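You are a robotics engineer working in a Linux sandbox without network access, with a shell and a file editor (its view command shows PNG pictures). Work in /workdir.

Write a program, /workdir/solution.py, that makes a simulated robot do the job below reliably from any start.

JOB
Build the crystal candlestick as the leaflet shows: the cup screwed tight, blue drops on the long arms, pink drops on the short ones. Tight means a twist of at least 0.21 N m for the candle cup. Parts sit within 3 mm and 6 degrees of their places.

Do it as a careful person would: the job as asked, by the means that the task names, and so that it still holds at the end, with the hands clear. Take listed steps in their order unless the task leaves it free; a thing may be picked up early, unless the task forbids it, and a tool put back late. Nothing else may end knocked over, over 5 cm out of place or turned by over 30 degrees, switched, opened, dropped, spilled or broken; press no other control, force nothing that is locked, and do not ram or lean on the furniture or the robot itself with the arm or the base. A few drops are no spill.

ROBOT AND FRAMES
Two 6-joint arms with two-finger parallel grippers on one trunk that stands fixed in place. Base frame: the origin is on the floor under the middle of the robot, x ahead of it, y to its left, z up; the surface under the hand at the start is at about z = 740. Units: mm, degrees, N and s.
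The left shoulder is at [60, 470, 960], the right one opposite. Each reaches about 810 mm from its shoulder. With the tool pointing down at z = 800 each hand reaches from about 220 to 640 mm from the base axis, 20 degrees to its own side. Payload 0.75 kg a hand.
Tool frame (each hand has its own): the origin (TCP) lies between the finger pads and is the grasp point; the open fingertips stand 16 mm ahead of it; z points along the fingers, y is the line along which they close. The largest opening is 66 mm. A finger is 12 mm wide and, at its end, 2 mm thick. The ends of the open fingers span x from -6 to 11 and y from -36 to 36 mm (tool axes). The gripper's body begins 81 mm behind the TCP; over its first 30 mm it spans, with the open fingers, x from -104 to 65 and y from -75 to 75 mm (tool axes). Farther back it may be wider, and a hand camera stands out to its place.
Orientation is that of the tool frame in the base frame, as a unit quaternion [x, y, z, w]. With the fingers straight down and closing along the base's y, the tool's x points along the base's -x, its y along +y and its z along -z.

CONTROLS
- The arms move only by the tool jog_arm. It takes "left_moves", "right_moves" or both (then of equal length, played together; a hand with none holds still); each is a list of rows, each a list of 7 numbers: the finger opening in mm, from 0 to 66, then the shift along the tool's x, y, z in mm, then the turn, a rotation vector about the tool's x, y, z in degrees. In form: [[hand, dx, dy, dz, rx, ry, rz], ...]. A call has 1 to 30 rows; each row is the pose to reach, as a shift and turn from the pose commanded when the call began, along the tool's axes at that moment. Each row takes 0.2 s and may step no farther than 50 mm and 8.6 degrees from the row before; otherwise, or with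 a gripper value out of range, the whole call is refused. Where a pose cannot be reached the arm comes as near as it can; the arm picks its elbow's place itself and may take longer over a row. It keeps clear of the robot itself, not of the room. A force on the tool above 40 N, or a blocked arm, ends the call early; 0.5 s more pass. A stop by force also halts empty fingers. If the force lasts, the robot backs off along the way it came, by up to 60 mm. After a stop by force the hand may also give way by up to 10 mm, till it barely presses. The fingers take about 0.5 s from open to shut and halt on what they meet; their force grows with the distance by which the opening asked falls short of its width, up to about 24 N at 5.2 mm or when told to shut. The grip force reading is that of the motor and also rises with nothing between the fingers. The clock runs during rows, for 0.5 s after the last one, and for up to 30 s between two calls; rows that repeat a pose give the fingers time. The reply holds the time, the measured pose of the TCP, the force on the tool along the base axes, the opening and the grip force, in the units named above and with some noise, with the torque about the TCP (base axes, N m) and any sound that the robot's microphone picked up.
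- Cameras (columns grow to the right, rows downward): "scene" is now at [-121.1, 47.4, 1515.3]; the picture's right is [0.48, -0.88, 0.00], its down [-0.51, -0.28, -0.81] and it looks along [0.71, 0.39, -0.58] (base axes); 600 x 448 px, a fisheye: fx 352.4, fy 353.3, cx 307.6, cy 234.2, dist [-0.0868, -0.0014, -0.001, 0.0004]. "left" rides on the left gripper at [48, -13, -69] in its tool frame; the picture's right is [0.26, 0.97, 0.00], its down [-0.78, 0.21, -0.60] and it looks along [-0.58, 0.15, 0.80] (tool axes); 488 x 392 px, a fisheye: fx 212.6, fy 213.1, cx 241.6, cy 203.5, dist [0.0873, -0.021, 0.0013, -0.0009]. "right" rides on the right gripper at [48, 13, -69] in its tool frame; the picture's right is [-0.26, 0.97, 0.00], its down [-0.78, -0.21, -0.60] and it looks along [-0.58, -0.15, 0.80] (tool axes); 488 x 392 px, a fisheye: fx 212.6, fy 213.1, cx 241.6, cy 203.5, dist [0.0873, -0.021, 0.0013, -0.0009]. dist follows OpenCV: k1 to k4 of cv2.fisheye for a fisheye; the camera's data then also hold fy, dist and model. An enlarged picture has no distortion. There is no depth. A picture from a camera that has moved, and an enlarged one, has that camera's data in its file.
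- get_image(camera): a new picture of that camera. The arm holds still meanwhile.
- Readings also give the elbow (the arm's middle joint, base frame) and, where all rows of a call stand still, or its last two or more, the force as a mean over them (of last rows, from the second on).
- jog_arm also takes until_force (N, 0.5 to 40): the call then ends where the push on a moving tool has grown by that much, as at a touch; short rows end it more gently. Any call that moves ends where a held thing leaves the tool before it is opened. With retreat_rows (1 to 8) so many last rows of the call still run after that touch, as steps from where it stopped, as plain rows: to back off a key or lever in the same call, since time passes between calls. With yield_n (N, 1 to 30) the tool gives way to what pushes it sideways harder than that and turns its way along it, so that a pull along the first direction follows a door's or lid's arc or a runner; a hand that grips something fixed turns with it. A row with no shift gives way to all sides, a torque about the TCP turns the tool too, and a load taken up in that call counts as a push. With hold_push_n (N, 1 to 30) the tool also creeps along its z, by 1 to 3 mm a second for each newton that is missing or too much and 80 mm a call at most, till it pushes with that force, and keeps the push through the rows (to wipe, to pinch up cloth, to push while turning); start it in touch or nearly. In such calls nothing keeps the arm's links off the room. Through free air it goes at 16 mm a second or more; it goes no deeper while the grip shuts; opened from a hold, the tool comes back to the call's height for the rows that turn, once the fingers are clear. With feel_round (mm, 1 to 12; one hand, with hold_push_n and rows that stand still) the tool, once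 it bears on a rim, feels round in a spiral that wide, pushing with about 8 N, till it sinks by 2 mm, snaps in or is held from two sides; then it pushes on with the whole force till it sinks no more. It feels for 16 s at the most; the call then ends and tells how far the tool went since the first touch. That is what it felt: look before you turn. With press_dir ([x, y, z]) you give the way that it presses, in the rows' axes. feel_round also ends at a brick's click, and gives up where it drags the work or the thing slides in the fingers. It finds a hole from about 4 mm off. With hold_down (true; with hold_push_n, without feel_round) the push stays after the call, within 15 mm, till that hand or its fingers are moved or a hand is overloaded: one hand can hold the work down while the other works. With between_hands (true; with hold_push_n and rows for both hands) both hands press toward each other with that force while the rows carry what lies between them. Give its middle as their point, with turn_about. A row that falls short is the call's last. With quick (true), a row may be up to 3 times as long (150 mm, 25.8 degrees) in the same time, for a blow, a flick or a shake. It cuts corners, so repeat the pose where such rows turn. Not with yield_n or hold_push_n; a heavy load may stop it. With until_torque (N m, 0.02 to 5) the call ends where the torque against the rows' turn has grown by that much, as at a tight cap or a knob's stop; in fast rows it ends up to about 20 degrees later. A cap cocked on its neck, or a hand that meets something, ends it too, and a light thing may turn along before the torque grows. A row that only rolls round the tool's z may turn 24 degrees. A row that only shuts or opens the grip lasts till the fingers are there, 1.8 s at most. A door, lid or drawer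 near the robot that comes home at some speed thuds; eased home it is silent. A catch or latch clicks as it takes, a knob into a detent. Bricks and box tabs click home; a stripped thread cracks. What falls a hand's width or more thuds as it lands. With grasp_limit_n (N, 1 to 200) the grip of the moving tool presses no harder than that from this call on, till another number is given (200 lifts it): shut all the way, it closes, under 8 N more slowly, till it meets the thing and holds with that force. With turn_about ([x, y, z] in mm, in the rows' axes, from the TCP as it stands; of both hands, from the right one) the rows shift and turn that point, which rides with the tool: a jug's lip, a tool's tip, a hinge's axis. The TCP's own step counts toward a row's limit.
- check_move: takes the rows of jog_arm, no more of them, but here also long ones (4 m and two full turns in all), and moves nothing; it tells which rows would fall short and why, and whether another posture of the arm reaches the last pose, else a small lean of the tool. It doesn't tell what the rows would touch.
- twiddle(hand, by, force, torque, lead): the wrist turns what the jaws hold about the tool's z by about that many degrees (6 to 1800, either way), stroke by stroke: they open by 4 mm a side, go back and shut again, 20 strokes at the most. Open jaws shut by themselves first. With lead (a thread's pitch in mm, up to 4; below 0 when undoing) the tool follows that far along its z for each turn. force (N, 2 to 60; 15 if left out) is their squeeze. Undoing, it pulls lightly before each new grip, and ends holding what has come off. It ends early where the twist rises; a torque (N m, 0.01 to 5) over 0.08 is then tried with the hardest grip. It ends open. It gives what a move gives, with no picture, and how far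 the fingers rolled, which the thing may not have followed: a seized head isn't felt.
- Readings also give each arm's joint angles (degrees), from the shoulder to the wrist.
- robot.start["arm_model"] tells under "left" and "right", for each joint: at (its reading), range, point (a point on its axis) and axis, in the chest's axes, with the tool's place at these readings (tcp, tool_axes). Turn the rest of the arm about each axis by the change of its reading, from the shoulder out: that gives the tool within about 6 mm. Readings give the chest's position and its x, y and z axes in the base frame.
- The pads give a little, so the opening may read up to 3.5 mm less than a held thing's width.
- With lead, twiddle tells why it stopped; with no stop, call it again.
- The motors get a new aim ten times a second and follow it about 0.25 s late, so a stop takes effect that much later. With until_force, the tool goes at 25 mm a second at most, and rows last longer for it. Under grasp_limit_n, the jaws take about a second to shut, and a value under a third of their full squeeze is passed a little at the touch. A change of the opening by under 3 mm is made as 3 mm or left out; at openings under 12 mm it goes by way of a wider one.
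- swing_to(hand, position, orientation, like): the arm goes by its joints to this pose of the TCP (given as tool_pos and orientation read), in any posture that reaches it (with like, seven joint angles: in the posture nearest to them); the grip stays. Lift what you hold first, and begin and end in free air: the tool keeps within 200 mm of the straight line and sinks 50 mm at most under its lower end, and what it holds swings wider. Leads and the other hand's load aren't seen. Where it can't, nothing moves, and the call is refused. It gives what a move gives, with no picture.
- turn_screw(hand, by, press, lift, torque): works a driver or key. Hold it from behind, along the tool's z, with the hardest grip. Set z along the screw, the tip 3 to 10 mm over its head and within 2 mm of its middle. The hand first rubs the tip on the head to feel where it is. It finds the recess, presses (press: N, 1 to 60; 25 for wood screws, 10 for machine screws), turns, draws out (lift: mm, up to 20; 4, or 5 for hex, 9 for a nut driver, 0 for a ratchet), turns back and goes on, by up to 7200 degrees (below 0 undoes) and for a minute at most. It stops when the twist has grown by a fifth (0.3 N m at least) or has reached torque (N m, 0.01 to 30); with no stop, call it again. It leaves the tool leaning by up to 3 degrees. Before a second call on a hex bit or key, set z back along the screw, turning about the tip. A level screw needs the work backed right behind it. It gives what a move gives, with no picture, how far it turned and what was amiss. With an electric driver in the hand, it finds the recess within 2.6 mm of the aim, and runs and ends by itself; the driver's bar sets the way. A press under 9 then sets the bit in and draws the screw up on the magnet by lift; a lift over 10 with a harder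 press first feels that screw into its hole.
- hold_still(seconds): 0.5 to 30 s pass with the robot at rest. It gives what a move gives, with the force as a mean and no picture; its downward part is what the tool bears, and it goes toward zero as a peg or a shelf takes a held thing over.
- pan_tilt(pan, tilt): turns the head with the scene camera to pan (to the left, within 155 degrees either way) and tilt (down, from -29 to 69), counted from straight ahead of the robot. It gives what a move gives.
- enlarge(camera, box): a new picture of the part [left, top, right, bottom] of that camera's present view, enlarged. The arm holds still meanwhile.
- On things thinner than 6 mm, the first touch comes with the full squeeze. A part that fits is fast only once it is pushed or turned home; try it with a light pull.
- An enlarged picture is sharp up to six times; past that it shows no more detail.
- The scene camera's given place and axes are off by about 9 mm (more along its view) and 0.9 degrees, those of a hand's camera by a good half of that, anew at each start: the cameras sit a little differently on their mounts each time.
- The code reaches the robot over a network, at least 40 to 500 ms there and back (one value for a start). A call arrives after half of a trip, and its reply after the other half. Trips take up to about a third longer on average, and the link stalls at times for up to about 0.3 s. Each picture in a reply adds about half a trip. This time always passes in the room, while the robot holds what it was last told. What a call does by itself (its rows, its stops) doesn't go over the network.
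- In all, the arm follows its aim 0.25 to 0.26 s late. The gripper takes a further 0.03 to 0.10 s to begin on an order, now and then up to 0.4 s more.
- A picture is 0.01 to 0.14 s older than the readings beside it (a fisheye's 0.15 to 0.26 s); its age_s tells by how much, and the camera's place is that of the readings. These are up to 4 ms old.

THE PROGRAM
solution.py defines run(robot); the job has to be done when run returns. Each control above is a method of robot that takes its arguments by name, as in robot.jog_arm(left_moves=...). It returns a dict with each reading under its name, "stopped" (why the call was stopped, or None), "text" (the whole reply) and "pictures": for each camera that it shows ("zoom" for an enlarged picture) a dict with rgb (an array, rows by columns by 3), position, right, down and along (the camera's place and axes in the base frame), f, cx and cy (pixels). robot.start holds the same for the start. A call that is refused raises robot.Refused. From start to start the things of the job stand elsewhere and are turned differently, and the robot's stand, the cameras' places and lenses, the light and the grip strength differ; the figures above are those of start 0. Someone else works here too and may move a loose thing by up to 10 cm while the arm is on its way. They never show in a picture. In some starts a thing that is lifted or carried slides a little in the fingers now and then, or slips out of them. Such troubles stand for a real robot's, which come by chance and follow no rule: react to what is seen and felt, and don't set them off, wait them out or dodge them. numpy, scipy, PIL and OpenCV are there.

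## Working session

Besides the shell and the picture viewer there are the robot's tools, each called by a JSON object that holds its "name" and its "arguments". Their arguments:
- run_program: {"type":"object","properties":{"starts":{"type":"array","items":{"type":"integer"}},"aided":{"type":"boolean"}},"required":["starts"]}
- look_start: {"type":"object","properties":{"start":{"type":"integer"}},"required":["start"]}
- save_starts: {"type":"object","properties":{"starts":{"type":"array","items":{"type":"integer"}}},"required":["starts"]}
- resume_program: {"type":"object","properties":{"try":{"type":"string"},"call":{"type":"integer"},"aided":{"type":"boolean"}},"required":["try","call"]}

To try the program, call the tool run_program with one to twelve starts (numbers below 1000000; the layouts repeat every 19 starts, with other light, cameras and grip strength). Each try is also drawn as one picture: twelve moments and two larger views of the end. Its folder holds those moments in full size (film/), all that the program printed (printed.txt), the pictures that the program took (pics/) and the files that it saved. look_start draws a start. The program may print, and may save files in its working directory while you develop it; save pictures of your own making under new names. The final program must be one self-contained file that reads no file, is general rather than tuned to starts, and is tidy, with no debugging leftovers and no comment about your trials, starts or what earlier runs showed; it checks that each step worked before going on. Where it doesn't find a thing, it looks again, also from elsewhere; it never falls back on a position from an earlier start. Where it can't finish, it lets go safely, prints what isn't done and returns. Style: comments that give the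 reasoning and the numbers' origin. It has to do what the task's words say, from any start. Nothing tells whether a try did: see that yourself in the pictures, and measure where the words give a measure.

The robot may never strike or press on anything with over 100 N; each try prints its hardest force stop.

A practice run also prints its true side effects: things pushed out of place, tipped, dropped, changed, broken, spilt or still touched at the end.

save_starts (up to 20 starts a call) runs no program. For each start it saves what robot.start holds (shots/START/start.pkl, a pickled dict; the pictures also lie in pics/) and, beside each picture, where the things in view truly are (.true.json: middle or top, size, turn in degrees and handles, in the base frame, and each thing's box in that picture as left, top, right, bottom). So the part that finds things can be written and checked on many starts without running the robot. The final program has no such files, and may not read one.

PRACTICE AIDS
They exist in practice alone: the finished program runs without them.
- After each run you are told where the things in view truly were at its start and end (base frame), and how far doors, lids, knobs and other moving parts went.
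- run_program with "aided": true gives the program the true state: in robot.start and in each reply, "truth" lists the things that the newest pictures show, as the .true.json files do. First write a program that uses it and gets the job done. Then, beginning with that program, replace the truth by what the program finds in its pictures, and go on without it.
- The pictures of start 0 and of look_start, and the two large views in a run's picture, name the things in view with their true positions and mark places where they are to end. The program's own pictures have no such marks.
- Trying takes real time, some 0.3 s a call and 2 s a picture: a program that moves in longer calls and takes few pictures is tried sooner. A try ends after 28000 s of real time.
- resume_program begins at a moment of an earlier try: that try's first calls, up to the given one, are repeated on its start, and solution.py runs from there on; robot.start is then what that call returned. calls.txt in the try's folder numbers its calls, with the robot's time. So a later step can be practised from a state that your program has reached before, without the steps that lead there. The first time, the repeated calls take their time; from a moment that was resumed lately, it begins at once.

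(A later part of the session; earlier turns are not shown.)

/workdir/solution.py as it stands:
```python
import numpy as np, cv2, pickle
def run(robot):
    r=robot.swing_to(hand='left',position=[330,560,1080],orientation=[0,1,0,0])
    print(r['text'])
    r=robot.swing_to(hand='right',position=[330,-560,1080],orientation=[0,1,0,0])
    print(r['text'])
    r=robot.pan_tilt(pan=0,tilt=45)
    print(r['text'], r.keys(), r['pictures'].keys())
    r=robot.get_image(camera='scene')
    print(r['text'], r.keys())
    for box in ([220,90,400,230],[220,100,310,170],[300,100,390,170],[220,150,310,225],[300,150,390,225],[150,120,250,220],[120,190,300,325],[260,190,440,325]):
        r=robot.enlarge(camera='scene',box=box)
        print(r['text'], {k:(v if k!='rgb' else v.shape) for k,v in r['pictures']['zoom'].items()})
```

```bash
cd /workdir; ls -R runs/002_start0; head -70 runs/002_start0/printed.txt | cut -c1-600; cat runs/002_start0/calls.txt
cat > mont.py <<'E'
import sys,cv2,numpy as np
# usage: mont.py out cols size files...
out,cols,size=sys.argv[1],int(sys.argv[2]),int(sys.argv[3])
ims=[]
for f in sys.argv[4:]:
    im=cv2.imread(f)
    s=size/max(im.shape[:2]); im=cv2.resize(im,None,fx=s,fy=s,interpolation=cv2.INTER_AREA if s<1 else cv2.INTER_CUBIC)
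    cv2.putText(im,f.split('/')[-1][:-4],(3,14),0,0.5,(0,255,255),1)
    ims.append(im)
h=max(i.shape[0] for i in ims);w=max(i.shape[1] for i in ims)
rows=(len(ims)+cols-1)//cols
M=np.zeros((rows*h,cols*w,3),np.uint8)
for k,i in enumerate(ims): M[k//cols*h:k//cols*h+i.shape[0],k%cols*w:k%cols*w+i.shape[1]]=i
cv2.imwrite(out,M)
E
python3 mont.py /tmp/a.png 2 700 $(ls runs/002_start0/pics/*zoom*.png | sed -n 2,5p)
```

```text
runs/002_start0:
calls.txt
film
film.png
pics
printed.txt
solution.py

runs/002_start0/film:
00_0s.png
01_0s.png
02_6s.png
03_6s.png
04_6s.png
05_6s.png
06_6s.png
07_6s.png
08_6s.png
09_6s.png
10_7s.png
11_7s.png

runs/002_start0/pics:
000_left.json
000_left.png
000_right.json
000_right.png
000_scene.json
000_scene.png
005_scene.json
005_scene.png
006_zoom.json
006_zoom.png
007_zoom.json
007_zoom.png
008_zoom.json
008_zoom.png
009_zoom.json
009_zoom.png
010_zoom.json
010_zoom.png
011_zoom.json
011_zoom.png
012_zoom.json
012_zoom.png
013_zoom.json
013_zoom.png
clock: 2.2
left_tool_pos: [331.4, 559.1, 1074.8]
left_orientation: [0.0, 1.0, -0.003, -0.009]
left_contact_force: [6.2, 1.7, 4.1]
left_ft_torque: [-0.12, 0.22, 0.04]
left_grip_width: 65.9
left_gripper_force: 0.2
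left_joint angles: [-18.2, -13.1, 0.0, 101.5, 0.0, 92.8, -18.2]
left_elbow: [49.9, 466.9, 1265.8]
right_tool_pos: [313.8, -161.3, 1033.3]
right_orientation: [-0.002, 1.0, -0.005, -0.005]
right_contact_force: [0.6, 0.7, 0.0]
right_ft_torque: [-0.09, -0.05, -0.02]
right_grip_width: 65.9
right_gripper_force: 0.1
right_joint angles: [50.5, 8.4, 0.0, 84.5, 0.1, 88.0, 50.2]
right_elbow: [125.2, -391.0, 1248.0]
chest position: [0.0, -0.1, 959.9]
chest axes: [[1.0, 0.0001, 0.0], [-0.0001, 1.0, 0.0], [0.0, 0.0, 1.0]]
head pan, tilt: [28.9, 35.7]
clock: 4.3
left_tool_pos: [331.2, 559.3, 1074.6]
left_orientation: [0.0, 1.0, -0.003, -0.009]
left_contact_force: [6.0, 1.5, 2.9]
left_ft_torque: [-0.09, 0.17, 0.01]
left_grip_width: 65.9
left_gripper_force: 0.0
left_joint angles: [-18.2, -13.2, 0.0, 101.5, 0.0, 92.8, -18.3]
left_elbow: [49.9, 466.9, 1265.8]
right_tool_pos: [332.6, -559.7, 1075.3]
right_orientation: [0.0, 1.0, 0.002, -0.007]
right_contact_force: [7.1, -2.2, 2.0]
right_ft_torque: [-0.05, -0.26, -0.03]
right_grip_width: 65.9
right_gripper_force: 0.2
right_joint angles: [-18.2, -13.1, 0.0, 101.3, -0.1, 92.6, -18.2]
right_elbow: [50.0, -467.0, 1266.1]
chest position: [0.0, -0.1, 959.9]
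chest axes: [[1.0, 0.0, 0.0], [0.0, 1.0, 0.0], [0.0, 0.0, 1.0]]
head pan, tilt: [28.9, 35.7]
clock: 5.7
left_tool_pos: [331.0, 559.3, 1074.5]
left_orientation: [0.0, 1.0, -0.003, -0.009]
left_contact_force: [5.5, 0.7, 1.8]
left_ft_torque: [0.04, -0.01, -0.03]
left_grip_width: 65.9
left_gripper_force: 0.0
left_joint angles: [-18.2, -13.2, 0.0, 101.6, 0.0, 92.8, -18.3]
left_elbow: [49.9, 466.9, 1265.8]
right_tool_pos: [332.3, -559.6, 1075.1]
right_orientation: [0.0, 1.0, 0.002, -0.007]
right_contact_force: [5.5, -1.3, 2.1]
right_ft_torque: [0.0, -0.18, -0.04]
right_grip_width: 65.9
right_gripper_force: 0.1
right_joint angles: [-18.2, -13.1, 0.0, 101.4, -0.1, 92.6, -18.2]
right_elbow: [50.0, -467.0, 1266.1]
chest position: [0.0, -0.1, 959.9]
chest axes: [[1.0, 0.0, 0.0], [0.0, 1.0, 0.0], [0.0, 0.0, 1.0]]
head pan, tilt: [0.0, 45.0] dict_keys(['stopped', 'text', 'clock', 'left_tool_pos', 'left_orientation', 'left_contact_force', 'left_ft_torque', 'left_grip_width', 'left_gripper_force', 'left_joint angles', 'left_elbow', 'right_tool_pos', 'right_orientation', 'right_contact_force', 'right_ft_torque', 'right_grip_width', 'right_gripper_force', 'right_joint angles', 'right_elbow', 'chest position', 'chest axes', 'head pan, tilt', 'truth', 'pictures']) dict_keys([])
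taken dict_keys(['stopped', 'text', 'taken', 'truth', 'pictures'])
3.00 times; it has an f, cx and cy of its own {'position': array([-116.6,    0. , 1500. ]), 'right': array([ 2.e-04, -1.e+00,  0.e+00]), 'down': array([-7.073e-01, -2.000e-04, -7.069e-01]), 'along': array([ 7.069e-01,  2.000e-04, -7.073e-01]), 'f': 1055.8, 'cx': 291.3, 'cy': 546.2, 'age_s': 0.184, 'rgb': (600, 600, 3)}
6.08 times; it has an f, cx and cy of its own {'position': array([-116.6,    0. , 1500. ]), 'right': array([ 2.e-04, -1.e+00,  0.e+00]), 'down': array([-7.073e-01, -2.000e-04, -7.069e-01]), 'along': array([ 7.069e-01,  2.000e-04, -7.073e-01]), 'f': 2141.9, 'cx': 584.5, 'cy': 943.8, 'age_s': 0.161, 'rgb': (600, 600, 3)}
6.11 times; it has an f, cx and cy of its own {'position': array([-116.6,    0. , 1500. ]), 'right': array([ 2.e-04, -1.e+00,  0.e+00]), 'down': array([-7.073e-01, -2.000e-04, -7.069e-01]), 'along': array([ 7.069e-01,  2.000e-04, -7.073e-01]), 'f': 2152.2, 'cx': 48.9, 'cy': 945.9, 'age_s': 0.161, 'rgb': (600, 600, 3)}
6.33 times; it has an f, cx and cy of its own {'position': array([-116.6,    0. , 1500. ]), 'right': array([ 2.e-04, -1.e+00,  0.e+00]), 'down': array([-7.073e-01, -2.000e-04, -7.069e-01]), 'along': array([ 7.069e-01,  2.000e-04, -7.073e-01]), 'f': 2230.8, 'cx': 583.9, 'cy': 608.8, 'age_s': 0.172, 'rgb': (600, 600, 3)}
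6.35 times; it has an f, cx and cy of its own {'position': array([-116.6,    0. , 1500. ]), 'right': array([ 2.e-04, -1.e+00,  0.e+00]), 'down': array([-7.073e-01, -2.000e-04, -7.069e-01]), 'along': array([ 7.069e-01,  2.000e-04, -7.073e-01]), 'f': 2238.2, 'cx': 49.3, 'cy': 608.8, 'age_s': 0.182, 'rgb': (600, 600, 3)}
4.84 times; it has an f, cx and cy of its own {'position': array([-116.6,    0. , 1500. ]), 'right': array([ 2.e-04, -1.e+00,  0.e+00]), 'down': array([-7.073e-01, -2.000e-04, -7.069e-01]), 'along': array([ 7.069e-01,  2.000e-04, -7.073e-01]), 'f': 1706.4, 'cx': 881.9, 'cy': 653.2, 'age_s': 0.182, 'rgb': (600, 600, 3)}
2.79 times; it has an f, cx and cy of its own {'position': array([-116.6,    0. , 1500. ]), 'right': array([ 2.e-04, -1.e+00,  0.e+00]), 'down': array([-7.073e-01, -2.000e-04, -7.069e-01]), 'along': array([ 7.069e-01,  2.000e-04, -7.073e-01]), 'f': 984.6, 'cx': 620.9, 'cy': 220.9, 'age_s': 0.183, 'rgb': (600, 600, 3)}
3.08 times; it has an f, cx and cy of its own {'position': array([-116.6,    0. , 1500. ]), 'right': array([ 2.e-04, -1.e+00,  0.e+00]), 'down': array([-7.073e-01, -2.000e-04, -7.069e-01]), 'along': array([ 7.069e-01,  2.000e-04, -7.073e-01]), 'f': 1084.8, 'cx': 152.0, 'cy': 219.4, 'age_s': 0.16, 'rgb': (600, 600, 3)}
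1 2.2 s swing_to
2 4.3 s swing_to
3 5.7 s pan_tilt
4 5.7 s get_image
5 5.8 s enlarge
6 6.0 s enlarge
7 6.0 s enlarge
8 6.2 s enlarge
9 6.3 s enlarge
10 6.4 s enlarge
11 6.5 s enlarge
12 6.6 s enlarge
```

View /tmp/a.png

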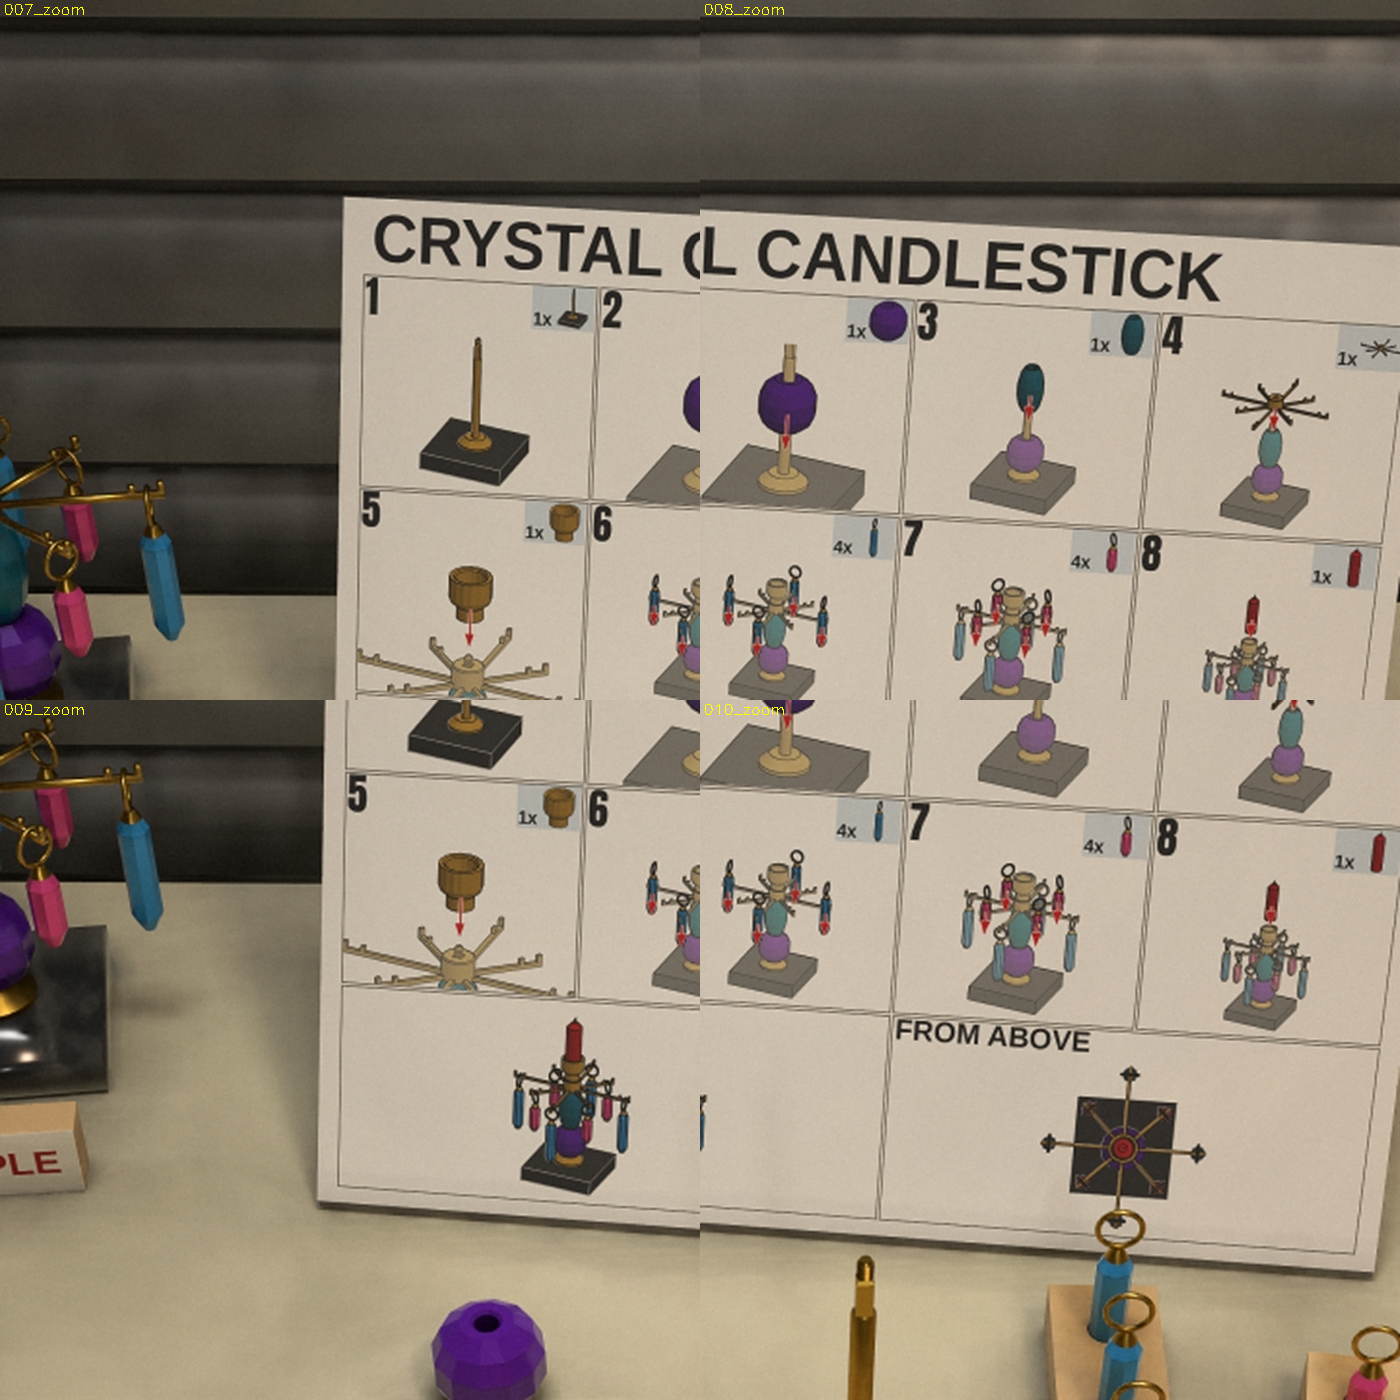

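```bash
cd /workdir; python3 mont.py /tmp/a.png 3 650 $(ls runs/002_start0/pics/*zoom*.png | sed -n 6,8p)
```

```text
(no output)
```

View /tmp/a.png

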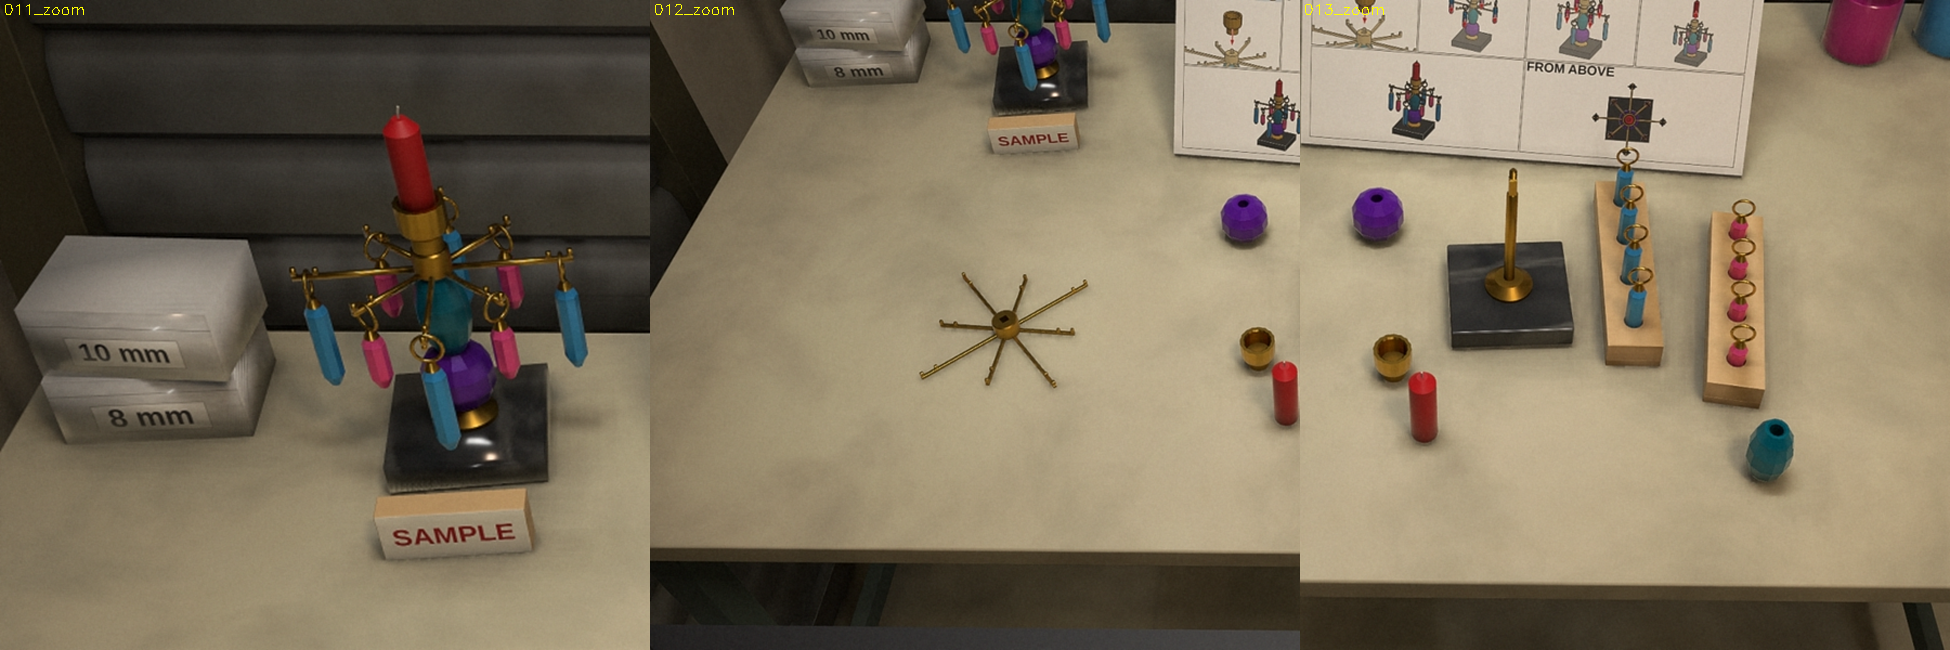

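View /workdir/runs/002_start0/film.png

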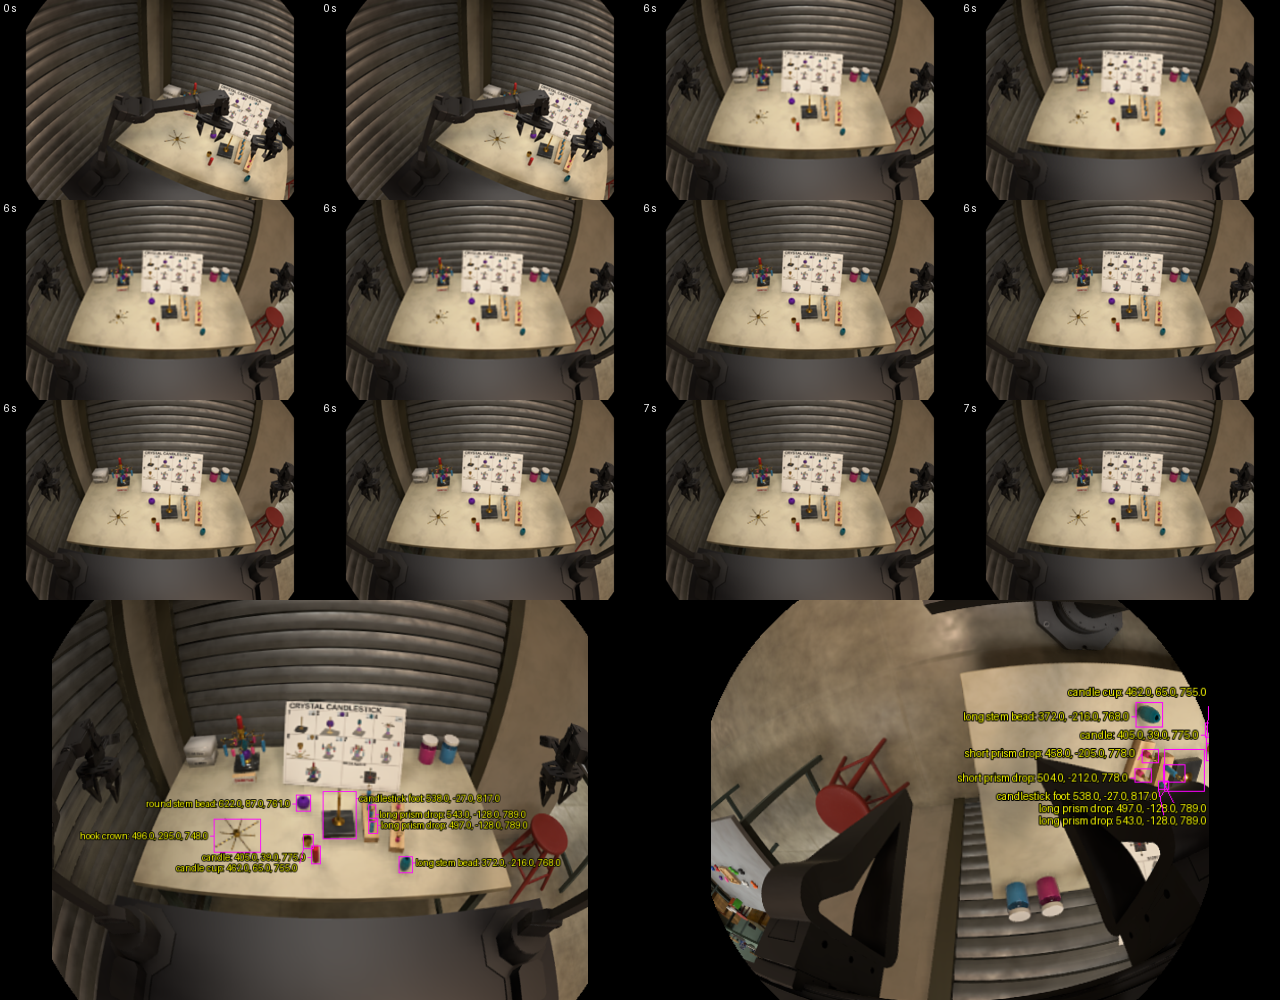

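```bash
mkdir -p /workdir/dev; cd /workdir
cat > dev/base0.py <<'E'
import numpy as np, cv2, pickle, time
from scipy.spatial.transform import Rotation as Rot
def tool_R(yaw, tilt=0, tilt_dir=None):
    # yaw: heading of tool -x ; tilt: fingers lean toward heading tilt_dir
    R=Rot.from_euler('z',yaw,degrees=True).as_matrix()@np.diag([-1.,1,-1])
    d=np.radians(yaw if tilt_dir is None else tilt_dir)
    ax=np.array([np.sin(d),-np.cos(d),0])
    return Rot.from_rotvec(ax*np.radians(tilt)).as_matrix()@R
LOG=[]
class Arm:
    def __init__(s,robot,side):
        s.robot,s.side=robot,side; s.take(robot.start); s.cp,s.cR=s.p.copy(),s.R.copy(); s.g=66
    def take(s,r):
        s.r=r; s.p=np.array(r[s.side+'_tool_pos'],float); s.R=Rot.from_quat(r[s.side+'_orientation']).as_matrix()
        s.q=np.array(r[s.side+'_joint angles']); s.F=np.array(r[s.side+'_contact_force']); s.w=r[s.side+'_grip_width']
    def swing(s,p,R):
        s.take(s.robot.swing_to(hand=s.side,position=[float(v) for v in p],orientation=[float(v) for v in Rot.from_matrix(R).as_quat()])); s.cp,s.cR=np.array(p,float),R
    def go(s,p=None,R=None,g=None,step=30,hold=0,**kw):
        p=s.cp if p is None else np.array(p,float); R=s.cR if R is None else R
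        if g is not None: s.g=g
        d=s.cR.T@(p-s.cp); rv=Rot.from_matrix(s.cR.T@R).as_rotvec(degrees=True)
        n=int(max(1,np.ceil(np.linalg.norm(d)/step),np.ceil(np.linalg.norm(rv)/7)))
        rows=[[float(s.g)]+[float(v) for v in np.r_[d,rv]*min(1,(k+1)/n)] for k in range(n+hold)]
        r=s.robot.jog_arm(**{s.side+'_moves':rows},**kw); s.take(r); s.cp,s.cR=p,R
        return r
    def show(s,t=''):
        print(t,s.side,'cmd',s.cp.round(1),'err',(s.p-s.cp).round(1),'rot',Rot.from_matrix(s.R@s.cR.T).as_rotvec(degrees=True).round(1),'F',s.F,'q',s.q,'w',s.w,s.r['stopped'],s.r['clock'])
def proj_fish(c,P):
    v=np.array([c['right'],c['down'],c['along']])@(np.array(P,float)-c['position'])
    r=np.hypot(v[0],v[1]); th=np.arctan2(r,v[2]); k=c['dist']
    td=th*(1+k[0]*th**2+k[1]*th**4+k[2]*th**6+k[3]*th**8)
    return np.array([c['cx']+c['f']*td*v[0]/r,c['cy']+c['fy']*td*v[1]/r])
def zoom(robot,cam,c,P,half):
    u=proj_fish(c,P); r=robot.enlarge(camera=cam,box=[float(u[0]-half),float(u[1]-half),float(u[0]+half),float(u[1]+half)]); return r
E
cat dev/base0.py > solution.py; cat >> solution.py <<'E'
def run(robot):
    L,R=Arm(robot,'left'),Arm(robot,'right')
    t=time.time()
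    R.swing([330,-560,1080],tool_R(0))
    L.swing([470,270,850],tool_R(-25)); L.show()
    print('t',time.time()-t)
    r=L.go(hold=2); L.show(); print(r['text'], r['pictures'].keys(),'t',time.time()-t)
    c=robot.get_image(camera='left')['pictures']['left']
    r=zoom(robot,'left',c,[496,295,748],110); print(r['text'],r['truth'][:3],'t',time.time()-t)
    for ax in range(3):
        for d in [1]*8+[-1]*12+[2]*2:
            e=np.zeros(3); e[ax]=d
            L.go(L.cp+e); print(ax,d,(L.cp-[470,270,850]).round(1),(L.p-[470,270,850]).round(1),L.F, L.q)
    print('t',time.time()-t)
    r=robot.hold_still(seconds=5); L.take(r); L.show()
    r=robot.hold_still(seconds=20); L.take(r); L.show()
    print(robot.check_move(left_moves=[[66,-300,0,0,0,0,0]]))
E
```

```text
(no output)
```

{"name": "run_program", "arguments": {"starts": [0], "aided": true}}

```text
start 0: the program ran to its end; ended at 82 s after 74 calls; force stops 0; side effects: none; picture: runs/003_start0/film.png
truly, at the start (base frame, mm): candlestick foot middle [538.0, -27.0, 817.0], turned 3.0 degrees; round stem bead middle [622.0, 87.0, 761.0], turned 54.0 degrees; long stem bead middle [372.0, -216.0, 768.0], turned 149.0 degrees; hook crown middle [496.0, 295.0, 748.0], turned 131.0 degrees; candle middle [405.0, 39.0, 775.0], turned 180.0 degrees; long prism drop middle [497.0, -128.0, 789.0], turned -1.0 degrees; long prism drop middle [543.0, -128.0, 789.0], turned -1.0 degrees; long prism drop middle [589.0, -129.0, 789.0], turned -1.0 degrees; long prism drop middle [635.0, -130.0, 789.0], turned -1.0 degrees; short prism drop middle [458.0, -205.0, 778.0], turned -9.0 degrees; short prism drop middle [504.0, -212.0, 778.0], turned -9.0 degrees; short prism drop middle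 [549.0, -219.0, 778.0], turned -9.0 degrees; short prism drop middle [595.0, -226.0, 778.0], turned -9.0 degrees; candle cup middle [462.0, 65.0, 755.0], turned -160.0 degrees; drop holder middle [527.0, -215.0, 753.0], turned -99.0 degrees; drop holder middle [566.0, -129.0, 753.0], turned -91.0 degrees
truly, at the end (base frame, mm): candlestick foot middle [538.0, -27.0, 817.0], turned 3.0 degrees; round stem bead middle [622.0, 87.0, 761.0], turned 54.0 degrees; long stem bead middle [372.0, -216.0, 768.0], turned 149.0 degrees; hook crown middle [496.0, 295.0, 748.0], turned 131.0 degrees; candle middle [405.0, 39.0, 775.0], turned 180.0 degrees; long prism drop middle [497.0, -128.0, 789.0], turned -1.0 degrees; long prism drop middle [543.0, -128.0, 789.0], turned -1.0 degrees; long prism drop middle [589.0, -129.0, 789.0], turned -1.0 degrees; long prism drop middle [635.0, -130.0, 789.0], turned -1.0 degrees; short prism drop middle [458.0, -205.0, 778.0], turned -9.0 degrees; short prism drop middle [504.0, -212.0, 778.0], turned -9.0 degrees; short prism drop middle [549.0, -219.0, 778.0], turned -9.0 degrees; short prism drop middle [595.0, -226.0, 778.0], turned -9.0 degrees; candle cup middle [462.0, 65.0, 755.0], turned -160.0 degrees; sample sign middle [750.0, 318.0, 757.0], turned -84.0 degrees; sample lustre middle [855.0, 330.0, 855.0], turned -82.0 degrees
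 hand would fall short': 'row 1 (row 1: joint 2 at its end (1 is at the shoulder); short by 155.0 mm and 0.0 degrees; no clear posture reaches the last pose from here)', 'truth': [{'name': 'candlestick foot', 'centre': [538.0, -27.0, 817.0], 'size': [100.0, 100.0, 153.0], 'yaw': 3.0, 'tilt': 0, 'foot_top_z': [740.0, 893.0]}, {'name': 'round stem bead', 'centre': [622.0, 87.0, 761.0], 'size': [48.0, 48.0, 42.0], 'yaw': 54.0, 'tilt': 0, 'foot_top_z': [740.0, 782.0]}, {'name': 'long stem bead', 'centre': [372.0, -216.0, 768.0], 'size': [34.0, 34.0, 56.0], 'yaw': 149.0, 'tilt': 0, 'foot_top_z': [740.0, 796.0]}, {'name': 'hook crown', 'centre': [496.0, 295.0, 748.0], 'size': [168.0, 168.0, 16.0], 'yaw': 131.0, 'tilt': 0, 'foot_top_z': [740.0, 756.0]}, {'name': 'candle', 'centre': [405.0, 39.0, 775.0], 'size': [21.0, 21.0, 71.0], 'yaw': 180.0, 'tilt': 0, 'foot_top_z': [740.0, 811.0]}, {'name': 'long prism drop', 'centre': [497.0, -128.0, 789.0], 'size': [14.0, 20.0, 82.0], 'yaw': -1.0, 'tilt': 0, 'foot_top_z': [748.0, 830.0]}, {'name': 'long prism drop', 'centre': [543.0, -128.0, 789.0], 'size': [14.0, 20.0, 82.0], 'yaw': -1.0, 'tilt': 0, 'foot_top_z': [748.0, 830.0]}, {'name': 'long prism drop', 'centre': [589.0, -129.0, 789.0], 'size': [14.0, 20.0, 82.0], 'yaw': -1.0, 'tilt': 0, 'foot_top_z': [748.0, 830.0]}, {'name': 'long prism drop', 'centre': [635.0, -130.0, 789.0], 'size': [14.0, 20.0, 82.0], 'yaw': -1.0, 'tilt': 0, 'foot_top_z': [748.0, 830.0]}, {'name': 'short prism drop', 'centre': [458.0, -205.0, 778.0], 'size': [14.0, 20.0, 60.0], 'yaw': -9.0, 'tilt': 0, 'foot_top_z': [748.0, 808.0]}, {'name': 'short prism drop', 'centre': [504.0, -212.0, 778.0], 'size': [14.0, 20.0, 60.0], 'yaw': -9.0, 'tilt': 0, 'foot_top_z': [748.0, 808.0]}, {'name': 'short prism drop', 'centre':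 [549.0, -219.0, 778.0], 'size': [14.0, 20.0, 60.0], 'yaw': -9.0, 'tilt': 0, 'foot_top_z': [748.0, 808.0]}, {'name': 'short prism drop', 'centre': [595.0, -226.0, 778.0], 'size': [14.0, 20.0, 60.0], 'yaw': -9.0, 'tilt': 0, 'foot_top_z': [748.0, 808.0]}, {'name': 'candle cup', 'centre': [462.0, 65.0, 755.0], 'size': [31.0, 31.0, 31.0], 'yaw': -160.0, 'tilt': 0, 'foot_top_z': [740.0, 771.0]}, {'name': 'sample sign', 'centre': [750.0, 318.0, 757.0], 'size': [90.0, 20.0, 35.0], 'yaw': -84.0, 'tilt': 0, 'foot_top_z': [740.0, 775.0]}, {'name': 'sample lustre', 'centre': [855.0, 330.0, 855.0], 'size': [168.0, 168.0, 230.0], 'yaw': -82.0, 'tilt': 0, 'foot_top_z': [740.0, 970.0]}], 'pictures': {}}
```

```bash
cd /workdir; cut -c1-700 runs/003_start0/printed.txt | grep -v '^right_\|^chest'; ls runs/003_start0/pics | head -20
```

```text
 left cmd [470. 270. 850.] err [-0.3  0.6 -2. ] rot [0.3 0.3 0.3] F [ 1.5 -0.8  3.6] q [26.  28.6  0.  90.9 -0.1 61.   1.3] w 65.9 None 3.5
t 1.361764669418335
 left cmd [470. 270. 850.] err [-1.   1.2 -3.4] rot [0.3 0.4 0.3] F [ 1.8 -1.6  3.6] q [26.  28.6  0.  91.1 -0.1 60.9  1.3] w 65.9 None 4.7
clock: 4.7
left_tool_pos: [469.0, 271.2, 846.6]
left_orientation: [0.214, 0.977, 0.002, -0.004]
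left_contact_force: [1.8, -1.6, 3.6]
left_mean force: [1.83, -0.7, 3.15]
left_ft_torque: [0.03, 0.22, 0.07]
left_grip_width: 65.9
left_gripper_force: 0.1
left_joint angles: [26.0, 28.6, 0.0, 91.1, -0.1, 60.9, 1.3]
left_elbow: [235.9, 384.0, 1194.9]
left joints allow a turn about the tool's z of: [170.0, -170.0]
head pan, tilt: [28.9, 35.7] dict_keys([]) t 1.6950433254241943
1.68 times; it has an f, cx and cy of its own [{'name': 'candlestick foot', 'centre': [538.0, -27.0, 817.0], 'size': [100.0, 100.0, 153.0], 'yaw': 3.0, 'tilt': 0, 'foot_top_z': [740.0, 893.0]}, {'name': 'round stem bead', 'centre': [622.0, 87.0, 761.0], 'size': [48.0, 48.0, 42.0], 'yaw': 54.0, 'tilt': 0, 'foot_top_z': [740.0, 782.0]}, {'name': 'long stem bead', 'centre': [372.0, -216.0, 768.0], 'size': [34.0, 34.0, 56.0], 'yaw': 149.0, 'tilt': 0, 'foot_top_z': [740.0, 796.0]}] t 2.6728031635284424
0 1 [1. 0. 0.] [-1.1  1.2 -3.7] [0.1 0.9 3.3] [26.  28.6  0.  91.1 -0.1 60.9  1.3]
0 1 [2. 0. 0.] [-2.   1.4 -6.4] [-7.1  3.7  1.9] [26.  28.9  0.  91.1 -0.1 60.9  1.2]
0 1 [3. 0. 0.] [-1.9  1.4 -6.5] [-7.8  3.6  0.9] [26.  29.   0.  91.1 -0.1 60.9  1.1]
0 1 [4. 0. 0.] [-0.8  2.7 -6.4] [-8.7  3.1  0. ] [25.8 29.1  0.  91.  -0.1 60.9  0.9]
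0 1 [5. 0. 0.] [-0.1  2.4 -6.8] [-8.6  3.8  0.8] [25.8 29.2  0.  90.8 -0.1 60.9  0.9]
0 1 [6. 0. 0.] [ 1.2  2.1 -6.9] [-8.7  4.   0.5] [25.8 29.4  0.  90.5 -0.2 61.   0.8]
0 1 [7. 0. 0.] [ 1.9  1.7 -7.4] [-8.6  3.8 -0.5] [25.8 29.6  0.  90.2 -0.2 61.1  0.8]
0 1 [8. 0. 0.] [ 2.9  1.2 -6.6] [-8.9  3.8  0.2] [25.8 29.7  0.  89.9 -0.2 61.3  0.8]
0 -1 [7. 0. 0.] [ 3.   1.2 -6.6] [-3.3  0.8  1. ] [25.8 29.7  0.  89.9 -0.2 61.3  0.8]
0 -1 [6. 0. 0.] [ 3.   1.2 -6.6] [-2.2  0.   0.7] [25.8 29.7  0.  89.9 -0.2 61.3  0.8]
0 -1 [5. 0. 0.] [ 2.9  1.2 -6.7] [0.8 0.  2.2] [25.8 29.7  0.  89.9 -0.2 61.3  0.8]
0 -1 [4. 0. 0.] [ 2.7  0.9 -6.9] [ 4.  -1.   1.9] [25.8 29.7  0.  89.9 -0.2 61.3  0.9]
0 -1 [3. 0. 0.] [ 1.6  1.3 -8.3] [ 5.1 -2.6  1.3] [25.8 29.7  0.  90.2 -0.2 61.2  0.9]
0 -1 [2. 0. 0.] [ 0.2  1.9 -9.8] [ 6.4 -2.4  0.2] [25.8 29.7  0.  90.5 -0.2 61.   1. ]
0 -1 [1. 0. 0.] [ -1.1   2.2 -10.5] [ 6.7 -3.2  0.2] [25.9 29.7  0.  90.7 -0.2 60.9  1. ]
0 -1 [0. 0. 0.] [ -2.5   2.8 -12. ] [ 9.  -3.7 -1.1] [25.9 29.7  0.  91.1 -0.2 60.8  1. ]
0 -1 [-1.  0.  0.] [ -3.    2.9 -12.3] [ 8.  -4.2 -1.2] [25.9 29.7  0.  91.1 -0.2 60.8  1.1]
0 -1 [-2.  0.  0.] [ -5.5   2.8 -14.4] [ 9.9 -4.7 -2.5] [26.  29.7  0.  91.6 -0.2 60.6  1.2]
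0 -1 [-3.  0.  0.] [ -6.8   3.4 -15.5] [10.7 -4.  -3.3] [26.1 29.6  0.  91.9 -0.2 60.5  1.2]
0 -1 [-4.  0.  0.] [ -7.8   2.4 -15.6] [10.6 -4.6 -3.4] [26.2 29.5  0.  92.1 -0.2 60.4  1.4]
0 2 [-2.  0.  0.] [ -7.9   2.4 -15.5] [ 3.2 -1.6 -4.4] [26.2 29.5  0.  92.1 -0.2 60.4  1.4]
0 2 [0. 0. 0.] [ -7.8   2.4 -15.3] [-2.3  0.7 -2.5] [26.2 29.5  0.  92.1 -0.2 60.4  1.4]
1 1 [0. 1. 0.] [ -7.6   2.3 -15.1] [-1.8  1.3 -3.2] [26.2 29.5  0.  92.1 -0.2 60.4  1.4]
1 1 [0. 2. 0.] [ -7.2   2.7 -14.7] [-1.9  0.5 -3.6] [26.2 29.5  0.  92.1 -0.2 60.4  1.2]
1 1 [0. 3. 0.] [ -6.5   3.8 -14.3] [ 0.7 -0.8 -3.2] [26.  29.5  0.  92.  -0.2 60.4  1.1]
1 1 [0. 4. 0.] [ -6.2   4.1 -14.2] [ 3.  -1.9 -1.7] [26.  29.4  0.  92.  -0.2 60.4  1. ]
1 1 [0. 5. 0.] [ -5.6   5.7 -14.1] [ 4.3 -1.7 -3. ] [25.7 29.4  0.  92.  -0.2 60.4  0.8]
1 1 [0. 6. 0.] [ -5.5   6.7 -14. ] [ 0.8 -0.5 -3.5] [25.6 29.4  0.  92.  -0.2 60.5  0.6]
1 1 [0. 7. 0.] [ -5.2   7.2 -13.8] [ 3.2 -1.4 -3.1] [25.5 29.4  0.  92.  -0.2 60.6  0.5]
1 1 [0. 8. 0.] [ -4.6   8.3 -13.5] [ 4.9 -3.8 -3.1] [25.4 29.4  0.  92.  -0.2 60.6  0.4]
1 -1 [0. 7. 0.] [ -4.6   8.3 -13.4] [ 4.7 -1.7 -2.9] [25.4 29.4  0.  92.  -0.2 60.6  0.4]
1 -1 [0. 6. 0.] [ -4.6   8.3 -13.3] [ 7.1 -3.7 -1.7] [25.4 29.4  0.  92.  -0.2 60.6  0.4]
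1 -1 [0. 5. 0.] [ -4.6   8.3 -13.2] [-0.2 -0.2 -2.8] [25.4 29.3  0.  92.  -0.2 60.6  0.4]
1 -1 [0. 4. 0.] [ -4.5   8.2 -13. ] [ 0.6 -0.3 -1.9] [25.4 29.3  0.  92.  -0.2 60.6  0.4]
1 -1 [0. 3. 0.] [ -4.7   7.2 -13. ] [-1.   0.7 -2.5] [25.5 29.3  0.  92.  -0.2 60.6  0.6]
1 -1 [0. 2. 0.] [ -4.4   7.  -12.6] [-3.6  1.5 -2.4] [25.5 29.3  0.  91.9 -0.2 60.6  0.6]
1 -1 [0. 1. 0.] [ -4.3   5.3 -11.8] [-4.1  2.5 -2.5] [25.7 29.3  0.  91.7 -0.2 60.7  0.8]
1 -1 [0. 0. 0.] [ -4.1   5.2 -11.7] [-3.5  0.9 -3.1] [25.7 29.3  0.  91.7 -0.2 60.7  0.8]
1 -1 [ 0. -1.  0.] [ -5.3   3.3 -11.5] [-4.8  2.2 -1.1] [26.  29.3  0.  91.7 -0.2 60.7  1. ]
1 -1 [ 0. -2.  0.] [ -4.8   2.4 -10.9] [-4.7  2.2 -1.9] [26.1 29.3  0.  91.5 -0.2 60.8  1.1]
1 -1 [ 0. -3.  0.] [ -4.7   1.5 -10.6] [-5.7  2.7 -1.1] [26.2 29.3  0.  91.5 -0.2 60.8  1.2]
1 -1 [ 0. -4.  0.] [ -5.1   0.7 -10.7] [-5.   3.5 -0.1] [26.3 29.3  0.  91.5 -0.2 60.8  1.3]
1 2 [ 0. -2.  0.] [ -5.    0.7 -10.6] [-5.1  2.4  0. ] [26.3 29.3  0.  91.4 -0.2 60.8  1.3]
1 2 [0. 0. 0.] [ -4.8   0.7 -10.5] [-1.7 -0.3 -0.1] [26.2 29.3  0.  91.4 -0.2 60.8  1.2]
2 1 [0. 0. 1.] [ -4.7   0.9 -10.4] [ 1.2 -0.2 -0.2] [26.2 29.3  0.  91.4 -0.2 60.8  1.2]
2 1 [0. 0. 2.] [ -5.2   1.1 -10.2] [-1.6  0.9 -2.3] [26.2 29.3  0.  91.4 -0.2 61.   1.2]
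2 1 [0. 0. 3.] [ -5.2   1.4 -10. ] [ 0.1 -0.9 -2.5] [26.2 29.3  0.  91.4 -0.2 61.1  1.2]
2 1 [0. 0. 4.] [-5.7  1.6 -9.8] [-2.7  1.3 -3.6] [26.2 29.3  0.  91.4 -0.2 61.3  1.2]
2 1 [0. 0. 5.] [-5.7  1.6 -9.6] [-2.7  1.4 -3.2] [26.2 29.2  0.  91.3 -0.2 61.3  1.2]
2 1 [0. 0. 6.] [-5.3  1.7 -8.3] [-2.7  1.3 -3.3] [26.2 29.2  0.  91.1 -0.2 61.6  1.2]
2 1 [0. 0. 7.] [-5.5  1.9 -8.1] [-2.2  1.8 -3.3] [26.2 29.2  0.  91.1 -0.2 61.8  1.2]
2 1 [0. 0. 8.] [-5.6  1.9 -7.8] [ 0.5 -0.8 -4.1] [26.2 29.2  0.  91.  -0.2 61.8  1.2]
2 -1 [0. 0. 7.] [-5.5  1.6 -7.4] [ 2.4 -0.1 -4.3] [26.2 29.2  0.  91.  -0.2 61.8  1.2]
2 -1 [0. 0. 6.] [-5.4  1.6 -7.4] [ 2.3 -1.  -2.4] [26.2 29.2  0.  91.  -0.2 61.8  1.2]
2 -1 [0. 0. 5.] [-5.1  1.4 -7.3] [ 2.6 -1.3 -2.2] [26.2 29.2  0.  91.  -0.2 61.7  1.2]
2 -1 [0. 0. 4.] [-4.6  1.1 -7.3] [ 4.9 -2.7 -0.9] [26.2 29.2  0.  91.  -0.2 61.6  1.2]
2 -1 [0. 0. 3.] [-4.1  1.1 -7.3] [ 4.6 -2.6  0.1] [26.2 29.2  0.  91.  -0.1 61.4  1.1]
2 -1 [0. 0. 2.] [-3.1  0.6 -7.5] [ 4.4 -2.1  0.7] [26.2 29.2  0.  91.  -0.1 61.1  1.1]
2 -1 [0. 0. 1.] [-3.1  0.6 -7.6] [ 4.5 -2.5  0.6] [26.2 29.1  0.  91.1 -0.1 61.1  1.1]
2 -1 [0. 0. 0.] [-2.9  0.5 -8. ] [ 6.  -1.6  0.9] [26.2 29.1  0.  91.1 -0.1 60.9  1.1]
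2 -1 [ 0.  0. -1.] [-3.4  1.  -8.4] [ 4.5 -2.8  0.3] [26.2 29.1  0.  91.2 -0.1 60.8  1.1]
2 -1 [ 0.  0. -2.] [-3.1  0.8 -8.5] [ 3.9 -1.1  2.2] [26.2 29.1  0.  91.3 -0.1 60.7  1.1]
2 -1 [ 0.  0. -3.] [-2.9  0.7 -8.8] [ 1.5 -0.7  1.6] [26.2 29.2  0.  91.3 -0.1 60.6  1.1]
2 -1 [ 0.  0. -4.] [-2.1  0.3 -9. ] [ 2.8 -1.3  3.1] [26.1 29.2  0.  91.3 -0.1 60.3  1.1]
2 2 [ 0.  0. -2.] [-2.2  0.4 -9. ] [ 1.1 -0.2  0.9] [26.1 29.2  0.  91.3 -0.1 60.3  1.1]
2 2 [0. 0. 0.] [-3.1  0.9 -8.9] [ 0.5 -1.  -0.4] [26.1 29.2  0.  91.3 -0.1 60.6  1.1]
t 22.84294819831848
 left cmd [470. 270. 850.] err [-3.5  1.  -8.9] rot [ 0.6  0.9 -0.1] F [ 0.5  0.4 -0.5] q [26.2 29.1  0.  91.4 -0.1 60.7  1.1] w 65.9 None 61.2
 left cmd [470. 270. 850.] err [-4.2  1.2 -8.8] rot [ 0.6  1.  -0.1] F [ 0.8 -0.7 -0.6] q [26.2 29.1  0.  91.4 -0.1 60.8  1.1] w 65.9 None 81.8
{'stopped': None, 'text': 'left hand would fall short: row 1 (row 1: joint 2 at its end (1 is at the shoulder); short by 155.0 mm and 0.0 degrees; no clear posture reaches the last pose from here)', 'left hand would fall short': 'row 1 (row 1: joint 2 at its end (1 is at the shoulder); short by 155.0 mm and 0.0 degrees; no clear posture reaches the last pose from here)', 'truth': [{'name': 'candlestick foot', 'centre': [538.0, -27.0, 817.0], 'size': [100.0, 100.0, 153.0], 'yaw': 3.0, 'tilt': 0, 'foot_top_z': [740.0, 893.0]}, {'name': 'round stem bead', 'centre': [622.0, 87.0, 761.0], 'size': [48.0, 48.0, 42.0], 'yaw': 54.0, 'tilt': 0, 'foot_top_z': [740.0, 782.0]}, {'name': 'long stem bead',
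000_left.json
000_left.png
000_right.json
000_right.png
000_scene.json
000_scene.png
004_left.json
004_left.png
005_zoom.json
005_zoom.png
```

```bash
cd /workdir; python3 mont.py /tmp/a.png 2 800 runs/003_start0/pics/004_left.png runs/003_start0/pics/005_zoom.png; cat runs/003_start0/pics/005_zoom.json runs/003_start0/pics/004_left.json; head -12 runs/003_start0/calls.txt
```

```text
{"position": [420.4, 280.5, 915.9], "right": [0.1724, 0.985, 0.0054], "down": [0.7949, -0.1423, 0.5897], "along": [0.5816, -0.0975, -0.8076], "f": 358.0, "cx": 162.6, "cy": 365.8, "age_s": 0.241}{"position": [420.4, 280.5, 915.9], "right": [0.1724, 0.985, 0.0053], "down": [0.7949, -0.1423, 0.5898], "along": [0.5816, -0.0975, -0.8076], "f": 212.6, "cx": 241.6, "cy": 203.5, "fy": 213.1, "dist": [0.0873, -0.021, 0.0013, -0.0009], "model": "fisheye", "age_s": 0.24}1 2.1 s swing_to
2 3.5 s swing_to
3 4.7 s jog_arm
4 4.8 s get_image
5 4.9 s enlarge
6 5.7 s jog_arm
7 6.5 s jog_arm
8 7.2 s jog_arm
9 8.0 s jog_arm
10 8.8 s jog_arm
11 9.5 s jog_arm
12 10.3 s jog_arm
```

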